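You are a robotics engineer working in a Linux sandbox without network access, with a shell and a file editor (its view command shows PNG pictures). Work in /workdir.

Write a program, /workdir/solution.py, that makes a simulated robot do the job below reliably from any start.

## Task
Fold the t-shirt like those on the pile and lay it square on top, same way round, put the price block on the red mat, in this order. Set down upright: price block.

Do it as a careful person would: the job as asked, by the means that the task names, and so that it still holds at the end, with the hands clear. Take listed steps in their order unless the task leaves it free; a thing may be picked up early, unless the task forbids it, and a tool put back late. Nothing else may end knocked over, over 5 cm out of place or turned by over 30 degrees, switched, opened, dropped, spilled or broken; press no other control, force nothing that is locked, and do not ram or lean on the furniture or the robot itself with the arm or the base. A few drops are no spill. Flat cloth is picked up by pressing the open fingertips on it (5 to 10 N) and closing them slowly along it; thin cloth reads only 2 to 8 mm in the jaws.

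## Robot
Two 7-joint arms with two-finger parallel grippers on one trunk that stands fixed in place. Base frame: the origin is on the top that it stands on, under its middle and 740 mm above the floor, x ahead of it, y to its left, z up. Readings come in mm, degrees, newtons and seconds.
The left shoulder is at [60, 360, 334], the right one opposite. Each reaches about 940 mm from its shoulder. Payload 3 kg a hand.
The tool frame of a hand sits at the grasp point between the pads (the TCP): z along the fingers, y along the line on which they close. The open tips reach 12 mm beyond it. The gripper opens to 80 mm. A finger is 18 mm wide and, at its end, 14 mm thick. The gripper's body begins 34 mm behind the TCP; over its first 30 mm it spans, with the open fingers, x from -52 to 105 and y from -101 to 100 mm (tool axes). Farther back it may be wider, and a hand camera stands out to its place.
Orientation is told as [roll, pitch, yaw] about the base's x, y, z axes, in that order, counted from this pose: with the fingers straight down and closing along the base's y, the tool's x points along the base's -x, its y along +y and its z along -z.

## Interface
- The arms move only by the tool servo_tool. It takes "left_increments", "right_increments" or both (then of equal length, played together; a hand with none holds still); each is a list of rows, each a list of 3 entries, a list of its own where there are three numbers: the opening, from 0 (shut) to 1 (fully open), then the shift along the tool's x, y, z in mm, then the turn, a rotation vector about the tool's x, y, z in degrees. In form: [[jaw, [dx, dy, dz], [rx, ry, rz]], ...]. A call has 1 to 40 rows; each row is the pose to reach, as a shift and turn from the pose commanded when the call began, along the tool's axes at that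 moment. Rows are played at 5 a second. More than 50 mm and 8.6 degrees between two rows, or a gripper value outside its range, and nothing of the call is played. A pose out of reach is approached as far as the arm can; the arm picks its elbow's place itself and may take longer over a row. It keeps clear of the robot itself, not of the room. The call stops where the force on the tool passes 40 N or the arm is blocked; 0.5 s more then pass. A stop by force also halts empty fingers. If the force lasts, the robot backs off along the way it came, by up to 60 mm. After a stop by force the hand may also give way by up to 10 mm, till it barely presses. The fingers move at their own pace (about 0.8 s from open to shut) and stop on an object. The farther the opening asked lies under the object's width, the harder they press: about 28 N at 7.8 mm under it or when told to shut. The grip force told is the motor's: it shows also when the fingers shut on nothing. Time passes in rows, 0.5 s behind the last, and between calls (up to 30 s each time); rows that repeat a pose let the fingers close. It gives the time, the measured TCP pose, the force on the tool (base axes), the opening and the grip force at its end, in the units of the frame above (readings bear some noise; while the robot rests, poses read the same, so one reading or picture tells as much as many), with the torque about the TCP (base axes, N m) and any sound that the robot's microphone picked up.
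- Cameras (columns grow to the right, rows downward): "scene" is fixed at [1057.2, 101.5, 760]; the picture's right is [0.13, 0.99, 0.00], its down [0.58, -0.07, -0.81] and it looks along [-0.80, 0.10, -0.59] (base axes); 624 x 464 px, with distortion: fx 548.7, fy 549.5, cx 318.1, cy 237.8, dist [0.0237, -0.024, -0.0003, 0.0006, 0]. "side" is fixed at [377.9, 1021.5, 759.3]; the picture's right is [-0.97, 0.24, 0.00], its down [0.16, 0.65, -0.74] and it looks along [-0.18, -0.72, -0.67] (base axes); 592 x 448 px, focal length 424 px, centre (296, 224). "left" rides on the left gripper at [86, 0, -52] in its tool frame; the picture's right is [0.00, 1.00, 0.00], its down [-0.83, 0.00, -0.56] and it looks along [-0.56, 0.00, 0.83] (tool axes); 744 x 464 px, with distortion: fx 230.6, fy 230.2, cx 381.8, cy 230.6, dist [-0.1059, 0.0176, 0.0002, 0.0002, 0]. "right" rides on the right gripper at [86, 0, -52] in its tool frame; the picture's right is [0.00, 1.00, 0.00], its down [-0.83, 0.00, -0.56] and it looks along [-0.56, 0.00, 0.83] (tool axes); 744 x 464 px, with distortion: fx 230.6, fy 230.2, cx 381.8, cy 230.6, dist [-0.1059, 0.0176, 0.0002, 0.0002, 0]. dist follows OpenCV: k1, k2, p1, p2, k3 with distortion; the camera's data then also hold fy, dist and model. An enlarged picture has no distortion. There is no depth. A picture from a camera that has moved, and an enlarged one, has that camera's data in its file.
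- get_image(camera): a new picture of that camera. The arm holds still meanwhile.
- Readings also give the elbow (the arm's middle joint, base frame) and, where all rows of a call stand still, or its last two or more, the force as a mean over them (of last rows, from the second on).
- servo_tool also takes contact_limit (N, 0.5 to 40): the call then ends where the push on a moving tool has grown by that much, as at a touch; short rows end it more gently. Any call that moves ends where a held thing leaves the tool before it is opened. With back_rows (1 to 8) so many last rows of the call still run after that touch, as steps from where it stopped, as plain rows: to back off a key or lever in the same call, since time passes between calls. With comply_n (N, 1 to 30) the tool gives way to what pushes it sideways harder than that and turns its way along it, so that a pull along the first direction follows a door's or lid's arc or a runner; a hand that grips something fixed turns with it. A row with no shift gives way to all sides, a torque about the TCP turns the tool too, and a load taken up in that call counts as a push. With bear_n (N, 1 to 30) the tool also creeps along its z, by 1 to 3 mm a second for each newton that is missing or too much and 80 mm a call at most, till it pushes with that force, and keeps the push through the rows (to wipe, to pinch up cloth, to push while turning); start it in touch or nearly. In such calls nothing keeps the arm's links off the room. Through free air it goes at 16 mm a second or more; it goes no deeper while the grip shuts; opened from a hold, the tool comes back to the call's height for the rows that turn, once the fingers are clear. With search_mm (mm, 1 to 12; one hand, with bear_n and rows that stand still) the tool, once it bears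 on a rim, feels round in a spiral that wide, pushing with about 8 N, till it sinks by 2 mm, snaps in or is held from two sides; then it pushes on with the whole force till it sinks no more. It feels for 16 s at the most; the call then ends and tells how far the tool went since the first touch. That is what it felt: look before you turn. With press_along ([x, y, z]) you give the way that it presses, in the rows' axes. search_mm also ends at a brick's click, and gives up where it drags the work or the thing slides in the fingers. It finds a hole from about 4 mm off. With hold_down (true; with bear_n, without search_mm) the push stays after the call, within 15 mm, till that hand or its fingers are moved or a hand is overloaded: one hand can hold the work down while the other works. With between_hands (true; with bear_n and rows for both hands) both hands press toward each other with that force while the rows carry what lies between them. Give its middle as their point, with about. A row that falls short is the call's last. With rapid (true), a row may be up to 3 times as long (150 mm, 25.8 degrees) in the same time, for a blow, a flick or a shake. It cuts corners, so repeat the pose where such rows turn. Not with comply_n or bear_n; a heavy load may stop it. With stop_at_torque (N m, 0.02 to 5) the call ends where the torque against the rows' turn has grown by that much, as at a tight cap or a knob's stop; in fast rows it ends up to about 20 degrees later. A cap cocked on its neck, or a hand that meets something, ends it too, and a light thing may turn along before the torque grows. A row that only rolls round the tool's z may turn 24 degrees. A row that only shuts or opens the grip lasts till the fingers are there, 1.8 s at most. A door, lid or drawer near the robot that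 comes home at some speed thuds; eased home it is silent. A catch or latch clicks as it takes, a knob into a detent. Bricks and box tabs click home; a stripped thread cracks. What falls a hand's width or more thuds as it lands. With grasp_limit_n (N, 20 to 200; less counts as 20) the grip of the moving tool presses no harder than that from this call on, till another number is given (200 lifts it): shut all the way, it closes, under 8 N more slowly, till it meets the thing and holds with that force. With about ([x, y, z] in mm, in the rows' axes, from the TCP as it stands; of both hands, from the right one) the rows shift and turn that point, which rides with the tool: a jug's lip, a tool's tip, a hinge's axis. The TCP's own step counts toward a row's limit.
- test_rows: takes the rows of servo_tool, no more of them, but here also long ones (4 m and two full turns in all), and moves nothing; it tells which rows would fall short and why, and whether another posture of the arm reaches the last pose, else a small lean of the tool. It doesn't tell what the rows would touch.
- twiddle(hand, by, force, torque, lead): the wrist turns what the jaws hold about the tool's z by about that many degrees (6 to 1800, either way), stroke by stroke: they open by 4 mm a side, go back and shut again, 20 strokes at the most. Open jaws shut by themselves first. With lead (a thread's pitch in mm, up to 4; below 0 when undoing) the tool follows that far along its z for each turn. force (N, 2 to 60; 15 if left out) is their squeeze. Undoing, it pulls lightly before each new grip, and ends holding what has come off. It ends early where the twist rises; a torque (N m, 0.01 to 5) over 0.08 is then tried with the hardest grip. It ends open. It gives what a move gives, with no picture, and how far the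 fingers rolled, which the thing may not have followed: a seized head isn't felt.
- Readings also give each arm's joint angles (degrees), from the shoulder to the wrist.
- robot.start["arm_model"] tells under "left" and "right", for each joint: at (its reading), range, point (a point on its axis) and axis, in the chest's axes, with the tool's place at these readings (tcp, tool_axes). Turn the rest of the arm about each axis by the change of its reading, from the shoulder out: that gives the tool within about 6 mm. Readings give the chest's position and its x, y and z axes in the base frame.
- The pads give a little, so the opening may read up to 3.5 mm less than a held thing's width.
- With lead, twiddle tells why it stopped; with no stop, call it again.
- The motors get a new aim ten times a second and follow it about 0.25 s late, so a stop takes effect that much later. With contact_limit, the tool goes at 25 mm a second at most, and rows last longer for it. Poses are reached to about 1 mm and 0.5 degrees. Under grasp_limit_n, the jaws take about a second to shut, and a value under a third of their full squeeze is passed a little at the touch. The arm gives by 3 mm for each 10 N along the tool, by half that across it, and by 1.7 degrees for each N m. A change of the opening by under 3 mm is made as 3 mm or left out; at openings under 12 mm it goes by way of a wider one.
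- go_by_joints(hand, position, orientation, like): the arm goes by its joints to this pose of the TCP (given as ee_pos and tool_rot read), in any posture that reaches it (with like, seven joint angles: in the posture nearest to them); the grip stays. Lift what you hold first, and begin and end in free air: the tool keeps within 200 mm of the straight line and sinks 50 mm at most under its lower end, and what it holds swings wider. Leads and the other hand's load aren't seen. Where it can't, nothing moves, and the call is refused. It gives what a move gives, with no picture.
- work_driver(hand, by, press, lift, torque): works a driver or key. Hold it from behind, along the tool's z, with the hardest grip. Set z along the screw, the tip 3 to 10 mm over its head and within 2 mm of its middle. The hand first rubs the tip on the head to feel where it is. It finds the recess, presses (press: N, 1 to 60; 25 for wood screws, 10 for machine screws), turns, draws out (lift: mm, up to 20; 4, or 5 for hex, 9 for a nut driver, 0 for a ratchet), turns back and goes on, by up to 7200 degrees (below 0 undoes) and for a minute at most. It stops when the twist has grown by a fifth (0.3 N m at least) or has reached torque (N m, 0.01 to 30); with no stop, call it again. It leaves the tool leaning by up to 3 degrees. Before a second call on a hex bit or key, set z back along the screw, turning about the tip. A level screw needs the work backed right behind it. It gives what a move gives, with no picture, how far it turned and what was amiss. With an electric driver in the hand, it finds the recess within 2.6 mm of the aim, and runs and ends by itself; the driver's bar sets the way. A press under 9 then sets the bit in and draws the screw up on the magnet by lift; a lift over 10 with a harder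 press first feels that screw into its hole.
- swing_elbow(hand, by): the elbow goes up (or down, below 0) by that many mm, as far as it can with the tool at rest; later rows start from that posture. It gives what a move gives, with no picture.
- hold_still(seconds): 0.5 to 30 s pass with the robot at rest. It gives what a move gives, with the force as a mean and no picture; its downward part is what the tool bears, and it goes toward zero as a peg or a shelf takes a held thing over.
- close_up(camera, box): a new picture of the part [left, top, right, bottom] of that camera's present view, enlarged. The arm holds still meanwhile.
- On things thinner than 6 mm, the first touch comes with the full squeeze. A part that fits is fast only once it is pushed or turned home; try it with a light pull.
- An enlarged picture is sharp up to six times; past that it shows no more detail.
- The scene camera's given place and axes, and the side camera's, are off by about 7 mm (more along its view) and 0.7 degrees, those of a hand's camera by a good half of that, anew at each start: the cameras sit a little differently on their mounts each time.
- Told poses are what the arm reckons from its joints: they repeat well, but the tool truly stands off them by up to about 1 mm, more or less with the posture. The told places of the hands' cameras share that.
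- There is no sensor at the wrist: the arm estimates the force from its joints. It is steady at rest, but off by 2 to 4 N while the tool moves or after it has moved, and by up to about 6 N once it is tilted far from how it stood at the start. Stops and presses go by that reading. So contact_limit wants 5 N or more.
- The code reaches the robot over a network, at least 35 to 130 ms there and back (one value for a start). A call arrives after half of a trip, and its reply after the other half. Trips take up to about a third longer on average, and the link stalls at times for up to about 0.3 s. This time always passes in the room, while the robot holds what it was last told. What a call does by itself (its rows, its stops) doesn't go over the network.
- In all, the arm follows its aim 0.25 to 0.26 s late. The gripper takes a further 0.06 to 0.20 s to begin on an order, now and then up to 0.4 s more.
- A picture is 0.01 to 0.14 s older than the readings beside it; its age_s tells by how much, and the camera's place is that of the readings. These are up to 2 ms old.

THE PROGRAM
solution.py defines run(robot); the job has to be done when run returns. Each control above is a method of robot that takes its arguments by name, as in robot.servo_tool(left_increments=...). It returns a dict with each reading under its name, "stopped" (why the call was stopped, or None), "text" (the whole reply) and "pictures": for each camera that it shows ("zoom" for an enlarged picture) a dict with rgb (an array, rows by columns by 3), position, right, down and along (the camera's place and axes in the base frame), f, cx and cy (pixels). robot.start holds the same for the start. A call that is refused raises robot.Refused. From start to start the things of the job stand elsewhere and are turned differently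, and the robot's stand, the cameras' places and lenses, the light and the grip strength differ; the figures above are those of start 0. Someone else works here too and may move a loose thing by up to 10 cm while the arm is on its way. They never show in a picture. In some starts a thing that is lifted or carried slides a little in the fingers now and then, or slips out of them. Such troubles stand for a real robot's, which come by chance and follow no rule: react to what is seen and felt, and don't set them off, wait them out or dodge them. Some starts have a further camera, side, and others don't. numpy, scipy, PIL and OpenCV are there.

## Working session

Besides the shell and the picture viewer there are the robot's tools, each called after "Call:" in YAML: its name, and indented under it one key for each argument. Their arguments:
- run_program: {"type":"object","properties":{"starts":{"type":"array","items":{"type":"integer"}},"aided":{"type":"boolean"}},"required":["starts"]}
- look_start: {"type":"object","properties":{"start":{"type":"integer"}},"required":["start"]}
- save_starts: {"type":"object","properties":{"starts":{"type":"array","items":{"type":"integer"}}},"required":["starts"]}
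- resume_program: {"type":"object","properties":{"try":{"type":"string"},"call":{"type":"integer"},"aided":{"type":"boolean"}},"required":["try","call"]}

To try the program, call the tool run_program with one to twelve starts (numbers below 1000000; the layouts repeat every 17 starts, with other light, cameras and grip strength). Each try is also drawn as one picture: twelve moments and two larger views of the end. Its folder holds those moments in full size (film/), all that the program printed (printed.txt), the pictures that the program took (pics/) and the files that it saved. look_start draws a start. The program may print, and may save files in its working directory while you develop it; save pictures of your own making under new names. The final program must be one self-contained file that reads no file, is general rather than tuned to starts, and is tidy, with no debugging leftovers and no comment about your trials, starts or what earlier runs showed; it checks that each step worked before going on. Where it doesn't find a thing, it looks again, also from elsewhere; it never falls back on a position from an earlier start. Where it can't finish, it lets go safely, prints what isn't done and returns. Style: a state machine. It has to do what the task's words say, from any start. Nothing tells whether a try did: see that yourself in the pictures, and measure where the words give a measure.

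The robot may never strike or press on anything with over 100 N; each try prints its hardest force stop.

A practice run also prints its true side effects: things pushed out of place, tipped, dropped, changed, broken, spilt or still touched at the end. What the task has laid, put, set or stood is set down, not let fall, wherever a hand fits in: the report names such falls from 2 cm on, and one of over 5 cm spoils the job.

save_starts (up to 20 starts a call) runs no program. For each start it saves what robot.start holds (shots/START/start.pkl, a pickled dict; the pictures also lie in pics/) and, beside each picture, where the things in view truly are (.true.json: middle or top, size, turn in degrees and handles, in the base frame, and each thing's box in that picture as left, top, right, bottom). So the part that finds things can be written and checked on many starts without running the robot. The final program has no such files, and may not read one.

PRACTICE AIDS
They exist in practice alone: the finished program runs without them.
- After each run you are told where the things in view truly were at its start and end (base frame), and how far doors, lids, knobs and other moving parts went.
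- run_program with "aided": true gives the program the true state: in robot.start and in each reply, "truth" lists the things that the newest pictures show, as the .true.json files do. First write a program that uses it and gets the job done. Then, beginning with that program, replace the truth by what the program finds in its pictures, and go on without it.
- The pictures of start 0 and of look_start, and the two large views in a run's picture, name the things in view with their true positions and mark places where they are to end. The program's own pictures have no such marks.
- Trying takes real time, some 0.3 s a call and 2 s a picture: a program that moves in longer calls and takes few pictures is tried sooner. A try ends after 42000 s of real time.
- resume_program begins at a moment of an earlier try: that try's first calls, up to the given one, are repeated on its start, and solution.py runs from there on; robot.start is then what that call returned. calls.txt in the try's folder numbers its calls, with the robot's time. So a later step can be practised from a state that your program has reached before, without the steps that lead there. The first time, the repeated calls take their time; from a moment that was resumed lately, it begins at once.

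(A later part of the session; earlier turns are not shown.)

```bash
cd /workdir && ls && ls src dev && wc -l src/*.py && cat src/00_head.py src/10_arm.py
```

```text
dev
mk.sh
pics
runs
shots
solution.py
src
start0
dev:
base.py
c1.py
c2.py
c3.py
c4.py
devtools.py
e1.py
e10.py
e11.py
e12.py
e13.py
e2.py
e3.py
e4.py
e5.py
e6.py
e7.py
e8.py
e9.py
fake.py
fake9.py
fakeA.py
geo.py
k1.py
k2.py
kin0.py
lib.py
piles.py
sheet.py
t1.py
tops.py
view.py
x.py
y.py

src:
00_head.py
10_arm.py
20_body.py
30_picture.py
40_find.py
50_job.py
   75 src/00_head.py
  144 src/10_arm.py
  261 src/20_body.py
  108 src/30_picture.py
  221 src/40_find.py
  372 src/50_job.py
 1181 total
"""Fold a crumpled t-shirt, lay it on the pile, then put the price block on the red mat.

Lengths are in mm and angles in degrees, in the robot's base frame, unless said otherwise.
"""
import itertools

import cv2
import numpy as np
from scipy import ndimage, optimize
from scipy.spatial.transform import Rotation

HANDS = ("left", "right")
SIDE = {"left": 1, "right": -1}
OTHER = {"left": "right", "right": "left"}
UP = np.array([0.0, 0.0, 1.0])
POINTING_DOWN = np.diag([-1.0, 1.0, -1.0])
FINGERTIP = 12.0

SHIRT_WIDTH, SHIRT_LENGTH = 315.0, 425.0
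FOLDED_WIDTH, FOLDED_LENGTH = 189.0, 229.0
PILE_HEIGHT = 62.0
BLOCK_SIZE = (56.0, 28.0, 36.0)
MAT_SIZE = (100.0, 70.0, 3.0)


class Setback(Exception):
    """A step did not work out; the state machine decides how to go on."""


def unit(v):
    v = np.asarray(v, float)
    return v / (np.linalg.norm(v) + 1e-12)


def heading(v):
    return float(np.degrees(np.arctan2(v[1], v[0])))


def direction(angle):
    return np.array([np.cos(np.radians(angle)), np.sin(np.radians(angle))])


def leftward(v):
    return np.array([-v[1], v[0]])


def wrap(angle, period=360.0):
    return (angle + period / 2) % period - period / 2


def at(xy, z):
    return np.array([xy[0], xy[1], z], float)


def turn(axis, angle):
    return Rotation.from_rotvec(unit(axis) * np.radians(angle)).as_matrix()


def tool(yaw, pitch=0.0, roll=0.0):
    """Tool axes. The camera faces `yaw`; a positive pitch swings the fingers back, toward its mount."""
    return Rotation.from_euler("xyz", [roll, pitch, yaw], degrees=True).as_matrix() @ POINTING_DOWN


def jaws_along_x(side, tilt=0.0, swing=0.0, yaw=0.0):
    """Tool axes that close along x, with the camera mounted on `side` (+1 is left).

    `tilt` turns the fingers toward the robot, `swing` turns them to the left between the pads.
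    """
    return turn(UP, yaw) @ turn([0, 1, 0], tilt) @ turn([1, 0, 0], swing) @ tool(-90 * side)


def tool_angles(axes):
    return Rotation.from_matrix(axes @ POINTING_DOWN).as_euler("xyz", degrees=True)


# ---------------------------------------------------------------------------- arm model

class Arm:
    """Kinematics and a sphere model of one arm; all methods take a batch of postures."""

    def __init__(self, model, chest, chest_axes):
        frame = np.array(chest_axes, float).T
        self.zero = np.array(model["at"], float)
        self.low, self.high = np.array(model["range"], float).T
        self.points = np.array(model["point"]) @ frame.T + chest
        self.axes = np.array([unit(a) for a in model["axis"]]) @ frame.T
        self.tcp = frame @ model["tcp"] + chest
        self.tool_axes = Rotation.from_matrix(frame @ np.array(model["tool_axes"]).T).as_matrix()
        self.cross = np.array([np.cross(np.eye(3), a) for a in self.axes])
        self.base = self.points[0, :2]
        self._place_spheres()

    def _place_spheres(self):
        p, a = self.points, self.axes
        upper = p[2] - p[1]
        fore = a[4] * ((p[4] - p[3]) @ a[4])

        def in_tool(x, y, z):
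            return self.tcp + self.tool_axes @ [x, y, z]

        spheres = [(0, at(self.base, 60), 76), (0, at(self.base - [55, 0], 20), 88), (0, at(self.base, 140), 66),
                   (1, at(self.base, 220), 72), (1, p[1] + 55 * a[1], 68), (1, p[1] - 55 * a[1], 68),
                   (2, p[1] + 0.35 * upper, 68), (2, p[1] + 0.6 * upper, 60), (3, p[1] + 0.85 * upper, 62),
                   (3, p[3] + 48 * a[3], 60), (3, p[3] - 48 * a[3], 60),
                   (4, p[4] - 0.85 * fore, 62), (4, p[4] - 0.65 * fore, 58), (5, p[4] - 0.45 * fore, 66)]
        for s in (-1, 1):
            spheres += [(5, p[4] - 0.22 * fore + s * 45 * a[5], 48), (5, p[4] + s * 42 * a[5], 56)]
        spheres += [(6, in_tool(0, 0, -245), 50), (6, in_tool(0, 0, -190), 50), (7, in_tool(0, 0, -130), 62)]
        self.first_hand_sphere = len(spheres)
        spheres += [(7, in_tool(0, y, -66), 34) for y in (-78, -40, 0, 40, 78)]
        spheres += [(7, in_tool(-35, 0, -55), 22), (7, in_tool(50, 0, -62), 18), (7, in_tool(88, 0, -54), 20),
                    (7, in_tool(0, 0, -18), 17)]
        self.link = np.array([s[0] for s in spheres])
        self.centres = np.array([s[1] for s in spheres])
        self.radii = np.array([s[2] for s in spheres], float)

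    def _links(self, q):
        angle = np.radians(q - self.zero)[:, :, None, None]
        spin = np.eye(3) + np.sin(angle) * self.cross + (1 - np.cos(angle)) * (self.cross @ self.cross)
        shift = self.points - np.einsum("njab,jb->nja", spin, self.points)
        rot, pos = np.empty((len(q), 8, 3, 3)), np.zeros((len(q), 8, 3))
        rot[:, 0] = np.eye(3)
        for j in range(7):
            pos[:, j + 1] = pos[:, j] + np.einsum("nab,nb->na", rot[:, j], shift[:, j])
            rot[:, j + 1] = rot[:, j] @ spin[:, j]
        return rot, pos

    def pose(self, q):
        rot, pos = self._links(q)
        return rot[:, 7] @ self.tcp + pos[:, 7], rot[:, 7] @ self.tool_axes

    def spheres(self, q):
        rot, pos = self._links(q)
        return np.einsum("nsab,sb->nsa", rot[:, self.link], self.centres) + pos[:, self.link]

    def step(self, q, position, axes, limit=25.0):
        """One least-squares step toward a pose, as the servo takes it; also gives the miss before it."""
        rot, pos = self._links(q)
        tcp = rot[:, 7] @ self.tcp + pos[:, 7]
        joint_axes = np.einsum("njab,jb->nja", rot[:, :7], self.axes)
        joint_points = np.einsum("njab,jb->nja", rot[:, :7], self.points) + pos[:, :7]
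        jac = np.concatenate([np.cross(joint_axes, tcp[:, None] - joint_points) / 300, joint_axes], 2)
        twist = Rotation.from_matrix(axes @ (rot[:, 7] @ self.tool_axes).transpose(0, 2, 1)).as_rotvec()
        error = np.concatenate([(position - tcp) / 300, twist], 1)
        gram = jac.transpose(0, 2, 1) @ jac + 1e-4 * np.eye(6)
        dq = np.degrees(jac @ np.linalg.solve(gram, error[:, :, None]))[:, :, 0]
        dq *= np.minimum(1, limit / (np.abs(dq).max(1, keepdims=True) + 1e-9))
        return np.clip(q + dq, self.low, self.high), 300 * np.linalg.norm(error, axis=1)

    def seeds(self, position):
        """Postures from which to search for a pose: the elbow up, and swung to either side."""
        sign = np.sign(self.axes[0, 2])
        bearing = sign * heading(position[:2] - self.base)
        return np.array([[bearing + swing, -15, -swing, 135, wrist, 55, -45] for swing, wrist in
                         ((0, 0), (-30, 0), (30, 0), (-60, 0), (60, 0), (-30, 70), (30, -70))], float)

    def solve(self, q, position, axes):
        """Postures that reach the poses, found from the postures q, and by how much they miss."""
        q = np.clip(q, self.low, self.high)
        now = self.pose(q)[1]
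        local = now.transpose(0, 2, 1) @ axes
        roll = np.degrees(np.arctan2(local[:, 1, 0] - local[:, 0, 1], local[:, 0, 0] + local[:, 1, 1]))
        middle = (self.low[6] + self.high[6]) / 2
        q[:, 6] = middle + wrap(q[:, 6] + roll * np.sign(self.axes[6] @ self.tool_axes[:, 2]) - middle)
        for _ in range(14):
            q, miss = self.step(q, position, axes)
        return q, miss

    def follow(self, q, positions, axes):
        """Postures along paths of poses (batch by row), and the worst miss on each."""
        postures = []
        for k in range(positions.shape[1]):
            q, _ = self.step(q, positions[:, k], axes[:, k])
            q, _ = self.step(q, positions[:, k], axes[:, k])
            postures.append(q)
        postures = np.stack(postures, 1)
        reached = self.pose(postures.reshape(-1, 7))[0].reshape(positions.shape)
        return postures, np.linalg.norm(reached - positions, axis=2).max(1)


class Room:
    """Clearances of the arms from themselves, the trunk, the walls, the table and the things on it."""

    TRUNK = np.array([[0, 0, 15, 46], [25, 0, 80, 32], [-20, 0, 80, 36], [-75, 0, 80, 36]]
                     + [[-0.22 * z, 0, z, 22] for z in range(120, 1000, 40)], float)

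    def __init__(self, arms):
        self.arms = arms
        self.back_wall = -200.0
        self.side_walls = [-730.0, 1100.0]
        self.things = np.zeros((0, 4))
        self.front_edge = np.inf

    def clearance(self, hand, q):
        """Least free distance of each posture; near a joint's limit, a degree counts as 3 mm."""
        arm = self.arms[hand]
        centres, radii = arm.spheres(q), arm.radii
        moving, wrist = arm.link >= 2, arm.link >= 5
        c, r = centres[:, moving], radii[moving]
        fixed = np.vstack([self.TRUNK, self.things])
        gaps = [(np.linalg.norm(c[:, :, None] - fixed[:, :3], axis=3) - r[:, None] - fixed[:, 3]).min((1, 2)),
                (c[:, :, 0] - r).min(1) - self.back_wall,
                (c[:, :, 1] - r).min(1) - self.side_walls[0],
                self.side_walls[1] - (c[:, :, 1] + r).max(1),
                3 * (np.hypot(np.maximum(c[:, :-1, 0] - self.front_edge, 0), np.maximum(c[:, :-1, 2], 0)) - r[:-1]).min(1),
                3 * np.minimum(q - arm.low, arm.high - q).min(1)]
        foot = arm.link <= 1
        own = np.linalg.norm(centres[:, wrist, None] - centres[:, None, foot], axis=3)
        gaps.append((own - radii[wrist, None] - radii[foot]).min((1, 2)))
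        return np.min(gaps, 0)

    def between(self, q):
        """Least free distance between the two arms, for postures that are taken together."""
        left, right = self.arms["left"], self.arms["right"]
        a, b = left.spheres(q["left"]), right.spheres(q["right"])
        square = (a ** 2).sum(2)[:, :, None] + (b ** 2).sum(2)[:, None] - 2 * a @ b.transpose(0, 2, 1)
        return (np.sqrt(np.maximum(square, 0)) - left.radii[:, None] - right.radii).min((1, 2))
```

```bash
cd /workdir && cat src/20_body.py src/30_picture.py
```

```text
# ---------------------------------------------------------------------------- motion

class Way:
    """A waypoint of one hand. What is left out stays as it was; `step` is the travel per row."""

    def __init__(self, position=None, axes=None, jaw=None, step=45.0, rows=1):
        self.position = None if position is None else np.array(position, float)
        self.axes, self.jaw, self.step, self.rows = axes, jaw, step, rows


def filled(ways, position, axes, jaw):
    """The waypoints with nothing left out."""
    full = []
    for way in ways:
        position = position if way.position is None else way.position
        axes = axes if way.axes is None else way.axes
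        jaw = jaw if way.jaw is None else way.jaw
        full.append(Way(position, axes, jaw, way.step, way.rows))
    return full


def rows_needed(a, b, step=None, spin=7.5):
    angle = np.degrees(Rotation.from_matrix(a.axes.T @ b.axes).magnitude())
    return int(np.ceil(max(np.linalg.norm(b.position - a.position) / (step or b.step), angle / spin, 1)))


def sampled(ways, counts):
    """Positions, axes and openings of the rows that lead through the waypoints, from the first on."""
    positions, axes, jaws = [], [], []
    for a, b, count in zip(ways, ways[1:], counts):
        share = np.arange(1, count + 1)[:, None] / count
        twist = Rotation.from_matrix(a.axes.T @ b.axes).as_rotvec()
        positions.append(a.position + share * (b.position - a.position))
        axes.append(a.axes @ Rotation.from_rotvec(share * twist).as_matrix())
        jaws += [b.jaw] * count
    return np.concatenate(positions), np.concatenate(axes), jaws


class Plan:
    """For each hand that takes part: the option chosen, its waypoints and the postures along them."""

    def __init__(self, option, ways, postures, clearance):
        self.option, self.ways, self.postures, self.clearance = option, ways, postures, clearance

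    def part(self, first, last=None):
        return {hand: ways[first:last] for hand, ways in self.ways.items()}


class Body:
    """The robot's two arms: readings, planned moves and pictures."""

    AMPLE, TIGHTEST = 35.0, -14.0

    def __init__(self, robot):
        self.robot = robot
        self.reading = dict(robot.start)
        chest = np.array(self.reading["chest position"], float)
        self.arms = {h: Arm(robot.start["arm_model"][h], chest, self.reading["chest axes"]) for h in HANDS}
        self.room = Room(self.arms)
        self.jaw = {h: 1.0 if self.gap(h) > 20 else 0.0 for h in HANDS}
        self.aim = {h: None for h in HANDS}

    def position(self, hand):
        return np.array(self.reading[hand + "_ee_pos"], float)

    def axes(self, hand):
        roll, pitch, yaw = self.reading[hand + "_tool_rot"]
        return tool(yaw, pitch, roll)

    def posture(self, hand):
        return np.array(self.reading[hand + "_joint angles"], float)

    def gap(self, hand):
        return self.reading[hand + "_finger_gap"]

    def force(self, hand):
        return np.array(self.reading[hand + "_contact_force"], float)

    def here(self, hand):
        """The pose last commanded; after a stop, the measured one."""
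        position, axes = self.aim[hand] or (self.position(hand), self.axes(hand))
        return Way(position, axes, self.jaw[hand])

    def call(self, control, **arguments):
        reply = getattr(self.robot, control)(**arguments)
        self.reading.update(reply)
        return reply

    def holds(self, hand):
        return self.jaw[hand] == 0 and 0.6 < self.gap(hand) < 45

    def wait(self, seconds):
        self.call("hold_still", seconds=seconds)

    def move(self, ways, may_stop=False, **options):
        """Plays the hands' waypoints in step with each other. Tells whether they were played to the end."""
        length = max(len(w) for w in ways.values())
        full = {}
        for hand, given in ways.items():
            now = self.here(hand)
            full[hand] = [now] + filled(list(given) + [Way()] * (length - len(given)), now.position, now.axes, now.jaw)
        counts = [max(max(rows_needed(w[k], w[k + 1]), w[k + 1].rows) for w in full.values()) for k in range(length)]
        paths = {hand: sampled(w, counts) for hand, w in full.items()}
        for first in range(0, sum(counts), 40):
            rows = {}
            for hand, (positions, axes, jaws) in paths.items():
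                now, part = self.here(hand), slice(first, first + 40)
                shifts = (positions[part] - now.position) @ now.axes
                turns = Rotation.from_matrix(now.axes.T @ axes[part]).as_rotvec(degrees=True)
                rows[hand + "_increments"] = [[float(j), s.tolist(), t.tolist()]
                                              for j, s, t in zip(jaws[part], shifts, turns)]
                self.aim[hand], self.jaw[hand] = (positions[part][-1], axes[part][-1]), jaws[part][-1]
            stopped = self.call("servo_tool", **rows, **options)["stopped"]
            if "bear_n" not in options and max(np.linalg.norm(self.aim[h][0] - self.position(h)) for h in paths) > 15:
                stopped = stopped or "a hand fell short of its pose"
            if stopped or "bear_n" in options:
                self.aim.update(dict.fromkeys(paths))
            if stopped and not may_stop:
                raise Setback(stopped)
            if stopped:
                return False
        return True

    def spin_by(self, hand, angle, rows):
        """Turns a tool that points down about the vertical, in longer rows than other turns may take."""
        now = self.here(hand)
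        sense = now.axes[2, 2]
        shares = list(np.arange(1, rows + 1) / rows) + [1.0] * 4
        increments = [[float(now.jaw), [0, 0, 0], [0, 0, float(np.sign(sense) * angle * share)]] for share in shares]
        self.aim[hand] = None
        stopped = self.call("servo_tool", **{hand + "_increments": increments})["stopped"]
        if stopped:
            raise Setback(stopped)

    def plan(self, options, costs=None, placed=()):
        """Picks, for each hand, the list of waypoints and the posture that keep clearest.

        Hands in `placed` go on from where they are; the others begin at their first waypoint in any posture.
        A hand that takes no part is reckoned to be at rest, unless it holds something or the others are placed.
        """
        full = {}
        for hand, lists in options.items():
            now = self.here(hand)
            full[hand] = [filled(([now] if hand in placed else ways[:1]) + list(ways), now.position, now.axes, now.jaw)
                          for ways in lists]
        everything = [ways for lists in full.values() for ways in lists]
        counts = [max(rows_needed(w[k], w[k + 1], 50.0, 15.0) for w in everything) for k in range(len(everything[0]) - 1)]
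        ranked = {}
        for hand in HANDS:
            if hand in full:
                ranked[hand] = self._rank(hand, full[hand], counts, (costs or {}).get(hand), hand in placed)
            else:
                still = self.posture(hand) if placed or self.holds(hand) else self.rest_posture(hand)
                ranked[hand] = [(0.0, self.AMPLE, None, np.tile(still, (sum(counts), 1)))]
        best = None
        for pair in itertools.product(*ranked.values()):
            cost = sum(entry[0] for entry in pair)
            if best is not None and min(entry[1] for entry in pair) - cost <= best[0]:
                continue
            clear = min(self.room.between({h: e[3] for h, e in zip(HANDS, pair)}).min(), *(e[1] for e in pair))
            if best is None or clear - cost > best[0]:
                best = (clear - cost, clear, dict(zip(HANDS, pair)))
        chosen = {hand: best[2][hand] for hand in options}
        plan = Plan({h: e[2] for h, e in chosen.items()}, {h: options[h][e[2]] for h, e in chosen.items()},
                    {h: e[3] for h, e in chosen.items()}, best[1])
        explain(self, "", plan)
        if plan.clearance < self.TIGHTEST:
            raise Setback("the arms have no room for the move")
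        return plan

    def _rank(self, hand, lists, counts, costs, placed):
        arm = self.arms[hand]
        paths = [sampled(ways, counts) for ways in lists]
        seeds = self.posture(hand)[None] if placed else arm.seeds(lists[0][0].position)
        index = np.repeat(np.arange(len(lists)), len(seeds))
        positions, axes = np.array([p[0] for p in paths])[index], np.array([p[1] for p in paths])[index]
        q = np.tile(seeds, (len(lists), 1))
        if not placed:
            q, _ = arm.solve(q, positions[:, 0], axes[:, 0])
        postures, miss = arm.follow(q, positions, axes)
        clear = self.room.clearance(hand, postures.reshape(-1, 7)).reshape(len(index), -1).min(1)
        jerk = np.abs(np.diff(postures, axis=1)).max((1, 2), initial=0.0)
        clear = np.minimum(clear, self.AMPLE) - np.where(miss > 3, 50 + miss, 0) - 2 * np.maximum(jerk - 18, 0)
        cost = 0.02 * np.abs(postures[:, 0] - self.posture(hand)).max(1)
        if costs is not None:
            cost = cost + np.array(costs, float)[index]
        return [(cost[i], clear[i], index[i], postures[i]) for i in np.argsort(cost - clear)[:24]]

    def _sweep(self, hand, a, b, other, floor):
        """By how much the way by the joints between two postures is tighter than its ends."""
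        q = np.linspace(a, b, 16)
        clear = np.minimum(self.room.clearance(hand, q), self.room.between({hand: q, OTHER[hand]: other[None]}))
        clear = np.minimum(clear, 2 * (self.arms[hand].pose(q)[0][:, 2] - floor) + self.AMPLE)
        return clear.min() - np.clip(min(clear[0], clear[-1]), 0, self.AMPLE - 15)

    def _route(self, hand, now, goal, other):
        """The postures that lead from one to another with the most room, and the margin that they leave."""
        arm = self.arms[hand]
        if np.abs(goal - now).max() < 1.5:
            return 0.0, []
        ends = arm.pose(np.array([now, goal]))[0]
        floor = min(ends[:, 2].min(), 130)
        best = (self._sweep(hand, now, goal, other, floor), [goal])
        if best[0] > -6:
            return best
        lifted = [arm.solve(q[None].copy(), at(p + 60 * unit(at(p[:2] - arm.base, 0)), max(p[2] + 100, 280)),
                            arm.pose(q[None])[1])[0][0] for q, p in zip((now, goal), ends)]
        rest = self.rest_posture(hand)
        for stops in ([lifted[0]], [lifted[1]], lifted, [rest], [lifted[0], rest, lifted[1]]):
            chain = [now] + stops + [goal]
            margin = min(self._sweep(hand, a, b, other, floor) for a, b in zip(chain, chain[1:]))
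            if margin > best[0]:
                best = (margin, stops + [goal])
            if margin > -6:
                break
        return best

    def rest_posture(self, hand):
        """The arm straight ahead of its own base, the hand high and clear of the middle."""
        arm = self.arms[hand]
        position = at(arm.base + [400, 0], 360)
        return arm.solve(arm.seeds(position)[:1], position, tool(0))[0][0]

    def travel(self, goals):
        """Takes arms by their joints to postures, one at a time, in an order that leaves them room."""
        goals = {h: goals.get(h) for h in HANDS}
        orders = [[(a, goals[a]), (b, goals[b])] for a, b in (HANDS, HANDS[::-1])]
        orders += [[(b, self.rest_posture(b))] + order for order, b in zip(orders, HANDS[::-1])]
        orders += [[(a, self.rest_posture(a))] + order for order, a in zip(orders[2:], HANDS)]
        best = None
        for order in orders:
            postures, margin, legs = {h: self.posture(h) for h in HANDS}, 0.0, []
            for hand, goal in order:
                if goal is not None and (goals[hand] is not None or not self.holds(hand)):
                    room, stops = self._route(hand, postures[hand], goal, postures[OTHER[hand]])
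                    postures[hand], margin, legs = goal, min(margin, room), legs + [(hand, q) for q in stops]
            if best is None or margin > best[0]:
                best = (margin, legs)
            if margin > -6:
                break
        for hand, q in best[1]:
            position, axes = (value[0] for value in self.arms[hand].pose(q[None]))
            self.aim[hand] = None
            try:
                stopped = self.call("go_by_joints", hand=hand, position=position.tolist(),
                                    orientation=tool_angles(axes).tolist(), like=q.tolist())["stopped"]
            except self.robot.Refused as refusal:
                print("REFUSED", refusal)
                stopped = not self.move({hand: [Way(position, axes)]}, may_stop=True)
            if stopped:
                raise Setback("the %s arm was stopped: %s" % (hand, stopped))

    def rest(self, *hands):
        self.travel({hand: self.rest_posture(hand) for hand in hands})

    def begin(self, plan):
        """Takes the plan's hands to its start; an empty hand that has no part in it goes to rest."""
        goals = {hand: self.rest_posture(hand) for hand in HANDS if not self.holds(hand)}
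        self.travel({**goals, **{hand: postures[0] for hand, postures in plan.postures.items()}})


# ---------------------------------------------------------------------------- pictures

class Picture:
    """A picture with its camera's geometry. `grey` is the colour of the table top in this camera."""

    def __init__(self, data, grey=None):
        self.rgb = np.asarray(data["rgb"], np.float32)
        self.position = np.array(data["position"], float)
        self.frame = np.array([data["right"], data["down"], data["along"]], float)
        self.focal = np.array([data["f"], data.get("fy", data["f"])])
        self.centre = np.array([data["cx"], data["cy"]])
        self.dist = np.array(data.get("dist", np.zeros(5)), float)
        self.grey = self._table_colour() if grey is None else grey

    def _table_colour(self):
        points = Grid((60, 400), (-700, 800), 10).points(0)
        colours = self.sample(self.rgb, points)[self.sees(points)]
        if len(colours) < 50:
            colours = self.rgb.reshape(-1, 3)[::50]
        spread = np.ptp(colours, axis=1) / (colours.sum(1) + 1)
        return np.median(colours[spread <= np.percentile(spread, 60)], axis=0) + 1

    def project(self, points):
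        """Pixels of points; those behind the camera or far off its axis land outside the picture."""
        local = (np.asarray(points, float) - self.position) @ self.frame.T
        depth = np.maximum(local[..., 2], 1e-3)
        x, y = local[..., 0] / depth, local[..., 1] / depth
        r2 = x * x + y * y
        k1, k2, p1, p2, k3 = self.dist
        scale = 1 + r2 * (k1 + r2 * (k2 + r2 * k3))
        bent = np.stack([x * scale + 2 * p1 * x * y + p2 * (r2 + 2 * x * x),
                         y * scale + p1 * (r2 + 2 * y * y) + 2 * p2 * x * y], -1)
        widest = 1.5 * ((self.centre / self.focal) ** 2).sum()
        return np.where((r2 < widest)[..., None], bent * self.focal + self.centre, -1e4)

    def sees(self, points):
        pixels = self.project(points)
        return ((pixels > 1) & (pixels < np.array(self.rgb.shape[1::-1]) - 2)).all(-1)

    def sample(self, image, points):
        """The values that an image of the picture's size has at a 2-D array of points in the room."""
        pixels = self.project(points).astype(np.float32)
        return cv2.remap(np.asarray(image, np.float32), pixels[..., 0], pixels[..., 1], cv2.INTER_LINEAR)

    def colours(self, points=None):
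        return Colours((self.rgb if points is None else self.sample(self.rgb, points)) / self.grey)


class Colours:
    """Sorts the pixels of a white-balanced image by colour; the table top has a brightness of 1."""

    def __init__(self, image):
        image = cv2.GaussianBlur(image.astype(np.float32), (0, 0), 0.7)
        self.brightness = image.mean(2)
        r, g, b = np.moveaxis(image / (image.sum(2, keepdims=True) + 0.06), 2, 0)
        hue = (g - b) / np.maximum(r - b, 0.01)
        self.yellow = (r - b > 0.2) & (hue > 0.54) & (hue < 0.76)
        self.wood = (r - b > 0.12) & (hue > 0.33) & (hue <= 0.54)
        self.red = (r - b > 0.2) & (hue <= 0.33)
        self.blue = (b - r > 0.055) & (g - r > 0.03) & (self.brightness > 0.3)
        self.print = self.red | self.blue
        self.cloth = self.yellow | self.print | (self.wood & grown(self.red, 3))


class Grid:
    """A raster of a level rectangle: rows run along x, columns along y."""

    def __init__(self, x_range, y_range, cell=2.0):
        self.origin, self.cell = np.array([x_range[0], y_range[0]], float), cell
        self.xy = np.stack(np.meshgrid(np.arange(*x_range, cell), np.arange(*y_range, cell), indexing="ij"), -1)

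    def points(self, z):
        return np.dstack([self.xy, np.full(self.xy.shape[:2], float(z))])

    def outline(self, mask):
        contours = cv2.findContours(mask.astype(np.uint8), cv2.RETR_EXTERNAL, cv2.CHAIN_APPROX_NONE)[0]
        return self.origin + self.cell * max(contours, key=len)[:, 0, ::-1]

    def lookup(self, mask, xy):
        index = np.round((np.asarray(xy) - self.origin) / self.cell).astype(int)
        inside = ((index >= 0) & (index < mask.shape)).all(-1)
        index = np.clip(index, 0, np.array(mask.shape) - 1)
        return mask[index[..., 0], index[..., 1]] * inside


def disc(radius):
    return cv2.getStructuringElement(cv2.MORPH_ELLIPSE, (2 * int(radius) + 1,) * 2)


def grown(mask, radius):
    return cv2.dilate(mask.astype(np.uint8), disc(radius)) > 0


def opened(mask, radius):
    return cv2.morphologyEx(mask.astype(np.uint8), cv2.MORPH_OPEN, disc(radius)) > 0


def closed(mask, radius):
    return cv2.morphologyEx(mask.astype(np.uint8), cv2.MORPH_CLOSE, disc(radius)) > 0


def pieces(mask, least=1):
    """The connected pieces of a mask, the largest first."""
    labels, count = ndimage.label(mask)
    sizes = np.bincount(labels.ravel(), minlength=count + 1)[1:]
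    return [labels == k + 1 for k in np.argsort(-sizes) if sizes[k] >= least]
```

```bash
cd /workdir && cat src/40_find.py
```

```text
# ---------------------------------------------------------------------------- finding things in pictures

class Box:
    """A rectangle seen from above: `along` is the direction of its length."""

    def __init__(self, points, angle):
        self.angle, self.along = angle, direction(angle)
        self.across = leftward(self.along)
        local = points @ np.array([self.along, self.across]).T
        low, high = local.min(0), local.max(0)
        self.length, self.width = high - low
        self.centre = (low + high) / 2 @ np.array([self.along, self.across])

    @classmethod
    def narrowest(cls, points, near=0.0, span=90.0):
        hull = cv2.convexHull(points.astype(np.float32))[:, 0].astype(float)
        return min((cls(hull, near + step) for step in np.arange(-span, span, 0.5)), key=lambda box: box.width)

    def point(self, along, across=0.0):
        return self.centre + along * self.along + across * self.across


class Patch:
    """One connected piece of a colour on a level raster."""

    def __init__(self, grid, mask):
        self.grid, self.mask = grid, ndimage.binary_fill_holes(mask)
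        self.outline = grid.outline(self.mask)
        self.centre = grid.xy[self.mask].mean(0)
        self.area = self.mask.sum() * grid.cell ** 2

    def covers(self, xy):
        return self.grid.lookup(self.mask, xy)

    def fullness(self, radius):
        """For each point of the outline, the share of a disc round it that the patch covers."""
        kernel = disc(radius / self.grid.cell).astype(np.float32)
        share = cv2.filter2D(self.mask.astype(np.float32), -1, kernel / kernel.sum(), borderType=cv2.BORDER_CONSTANT)
        return self.grid.lookup(share, self.outline)


class Overhead:
    """A picture from above, laid on the level plane at height z."""

    def __init__(self, picture, z, front_edge, cell=2.0):
        reach = min(0.9 * (picture.position[2] - z), 460)
        x, y = picture.position[:2]
        self.grid = Grid((max(x - reach, -120), min(x + reach, front_edge + 70)), (y - reach, y + reach), cell)
        self.colours = picture.colours(self.grid.points(z))

    def patches(self, mask, least, most=np.inf):
        found = [Patch(self.grid, piece) for piece in pieces(mask, least / self.grid.cell ** 2)]
        return [patch for patch in found if patch.area <= most]

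    def red_patches(self):
        """The red patches as two lists: suns printed on a shirt, and those that lie by themselves."""
        suns, others = [], []
        for patch in self.patches(opened(self.colours.red, 3 / self.grid.cell), 600):
            ring = grown(patch.mask, 12 / self.grid.cell) & ~grown(patch.mask, 5 / self.grid.cell)
            (suns if self.colours.yellow[ring].mean() > 0.45 else others).append(patch)
        return suns, others

    def garments(self):
        mask = self.colours.cloth
        for patch in self.red_patches()[1]:
            mask = mask & ~grown(patch.mask, 5 / self.grid.cell)
        return self.patches(closed(opened(mask, 1), 5 / self.grid.cell), 12000)

    def packet(self, garment):
        """A folded shirt's rectangle, with `along` from the collar to the fold; None if no print shows."""
        suns = [sun for sun in self.red_patches()[0] if garment.covers(sun.centre)]
        waves = self.colours.blue & grown(garment.mask, 6 / self.grid.cell)
        if not suns or waves.sum() * self.grid.cell ** 2 < 600:
            return None
        box = Box.narrowest(garment.outline, heading(self.grid.xy[waves].mean(0) - suns[0].centre), 25)
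        box.sun = suns[0].centre
        return box


def find_pile(picture, front_edge):
    view = Overhead(picture, PILE_HEIGHT - 10, front_edge)
    for box in map(view.packet, view.garments()):
        if box and abs(box.width - FOLDED_WIDTH) < 70 and abs(box.length - FOLDED_LENGTH) < 70:
            return box
    return None


def find_shirt(picture, front_edge, pile, z=4.0):
    view = Overhead(picture, z, front_edge)
    for garment in view.garments():
        if not garment.covers(pile.centre) and np.linalg.norm(garment.centre - pile.centre) > 150:
            garment.view = view
            return garment
    return None


def find_mat(picture, front_edge):
    area = MAT_SIZE[0] * MAT_SIZE[1]
    for patch in Overhead(picture, MAT_SIZE[2], front_edge).red_patches()[1]:
        if 0.45 * area < patch.area < 1.4 * area:
            return Box.narrowest(patch.outline)
    return None


def find_block(picture, front_edge):
    view = Overhead(picture, BLOCK_SIZE[2], front_edge, cell=1.0)
    mask = (view.colours.wood | view.colours.yellow) & (view.grid.xy[..., 0] < front_edge + 10)
    for patch in view.garments():
        mask &= ~grown(patch.mask, 4)
    boxes = [Box.narrowest(patch.outline) for patch in view.patches(closed(opened(mask, 3), 3), 600, 4500)]
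    boxes = [box for box in boxes if 40 < box.length < 90 and 14 < box.width < 60]
    return min(boxes, key=lambda box: np.hypot(box.length - BLOCK_SIZE[0], box.width - BLOCK_SIZE[1]), default=None)


def find_front_edge(picture):
    """The x at which the table top meets its wooden rim, in a picture taken from beyond it."""
    grid = Grid((300, 700), picture.position[1] + np.array([-200, 200]), 1.0)
    share = picture.colours(grid.points(0)).wood.mean(1)
    if share.max() < 0.4:
        return None
    return float(grid.xy[np.argmax(share > 0.5 * share.max()), 0, 0])


def carved(pictures, grid, heights):
    """The cells of a stack of rasters that show as cloth in every picture which has them in view."""
    masks = [ndimage.binary_fill_holes(closed(picture.colours().cloth, 2)) for picture in pictures]
    solid = []
    for z in heights:
        points = grid.points(z)
        seen = np.array([picture.sees(points) for picture in pictures])
        cloth = np.array([picture.sample(mask, points) > 0.4 for picture, mask in zip(pictures, masks)])
        solid.append((cloth | ~seen).all(0) & (seen.sum(0) >= 2))
    return np.array(solid)


def summits(values, places, apart):
    """Indices of the local minima of `values`, the lowest first."""
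    order, found = np.argsort(values), []
    for i in order:
        if not np.isfinite(values[i]):
            break
        near = np.linalg.norm(places - places[i], axis=1) < apart
        if values[i] <= values[near].min() and not near[found].any():
            found.append(i)
    return found


def find_lobes(pictures, shirt):
    """The heap's protruding ends as (tip, outward direction, thickness), the flattest first."""
    grid = Grid(shirt.centre[0] + np.array([-300, 300]), shirt.centre[1] + np.array([-300, 300]), 3.0)
    heights = np.arange(3.0, 100.0, 3.0)
    top = (carved(pictures, grid, heights) * heights[:, None, None]).max(0)
    body = Patch(grid, pieces(opened(top > 0, 1) & grown(shirt.covers(grid.xy), 3))[0])
    fullness, lobes = body.fullness(60), []
    for i in summits(fullness, body.outline, 50)[:3]:
        distance = np.linalg.norm(grid.xy - body.outline[i], axis=2)
        outward = unit(body.outline[i] - grid.xy[body.mask & (distance < 70)].mean(0))
        thickness = top[body.mask & (distance < 30)].mean()
        lobes.append((body.outline[i], outward, thickness, fullness[i]))
    return sorted(lobes, key=lambda lobe: lobe[2] + 200 * lobe[3])


def find_hanging_tips(pictures, holder):
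    """The lowest points of a shirt that hangs from `holder`, the lowest first."""
    grid = Grid(holder[0] + np.array([-150, 150]), holder[1] + np.array([-150, 150]), 3.0)
    heights = np.arange(max(holder[2] - 580, 80), holder[2] - 220, 3.0)
    solid = ndimage.binary_opening(carved(pictures, grid, heights), np.ones((2, 2, 2)))
    bottom = np.where(solid.any(0), heights[solid.argmax(0)], np.inf)
    places, levels = grid.xy[np.isfinite(bottom)], bottom[np.isfinite(bottom)]
    tips = []
    for i in summits(levels, places, 28):
        end = (np.linalg.norm(places - places[i], axis=1) < 28) & (levels < levels[i] + 10)
        tips.append(at(places[end].mean(0), levels[i]))
    return [tip for tip in tips if tip[2] < tips[0][2] + 70]


def find_hem(shirt, facing=180.0):
    """The two ends of the longest straight stretch of the outline that faces a heading, the left one first."""
    outline, best = shirt.outline, (0, None)
    for angle in facing + np.arange(-40.0, 40.5, 1.0):
        outward = direction(angle)
        depth, along = outline @ outward, outline @ leftward(outward)
        span = np.unique(np.round(along[depth > depth.max() - 14] / 6))
        if len(span) > best[0]:
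            best = (len(span), outward)
    outward = best[1]
    sideways = leftward(outward) * np.sign(leftward(outward)[1])
    band = outline[outline @ outward > (outline @ outward).max() - 50]
    return [band[np.argmax(band @ (outward + side * sideways))] for side in (1, -1)], 6 * best[0]


class Layout:
    """A shirt that lies lengthwise with its hem toward the robot, measured from the middle of the hem."""

    def __init__(self, shirt):
        self.shirt = shirt
        points = shirt.grid.xy[shirt.mask]
        self.hem, self.along = np.array([points[:, 0].min(), shirt.centre[1]]), np.array([1.0, 0.0])
        self.across = leftward(self.along)
        stations = np.arange(45.0, 215.0, 6.0)
        for _ in range(3):
            middle = [(self.reach(1, a) - self.reach(-1, a)) / 2 for a in stations]
            slope, offset = np.polyfit(stations, middle, 1)
            self.hem = self.hem + offset * self.across
            self.along = unit(self.along + slope * self.across)
            self.across = leftward(self.along)
            inner = np.abs((points - self.hem) @ self.across) < 60
            self.hem = self.hem + np.percentile((points[inner] - self.hem) @ self.along, 0.5) * self.along
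        self.widths = np.array([self.reach(1, a) + self.reach(-1, a) for a in stations])
        self.length = ((points - self.hem) @ self.along).max()

    def point(self, along, across=0.0):
        return self.hem + along * self.along + across * self.across

    def reach(self, side, along):
        """How far the cloth reaches from the middle line to one side."""
        steps = np.arange(0.0, 280.0, 1.0)
        covered = self.shirt.covers(self.point(along) + side * steps[:, None] * self.across)
        return steps[covered].max(initial=0.0)
```

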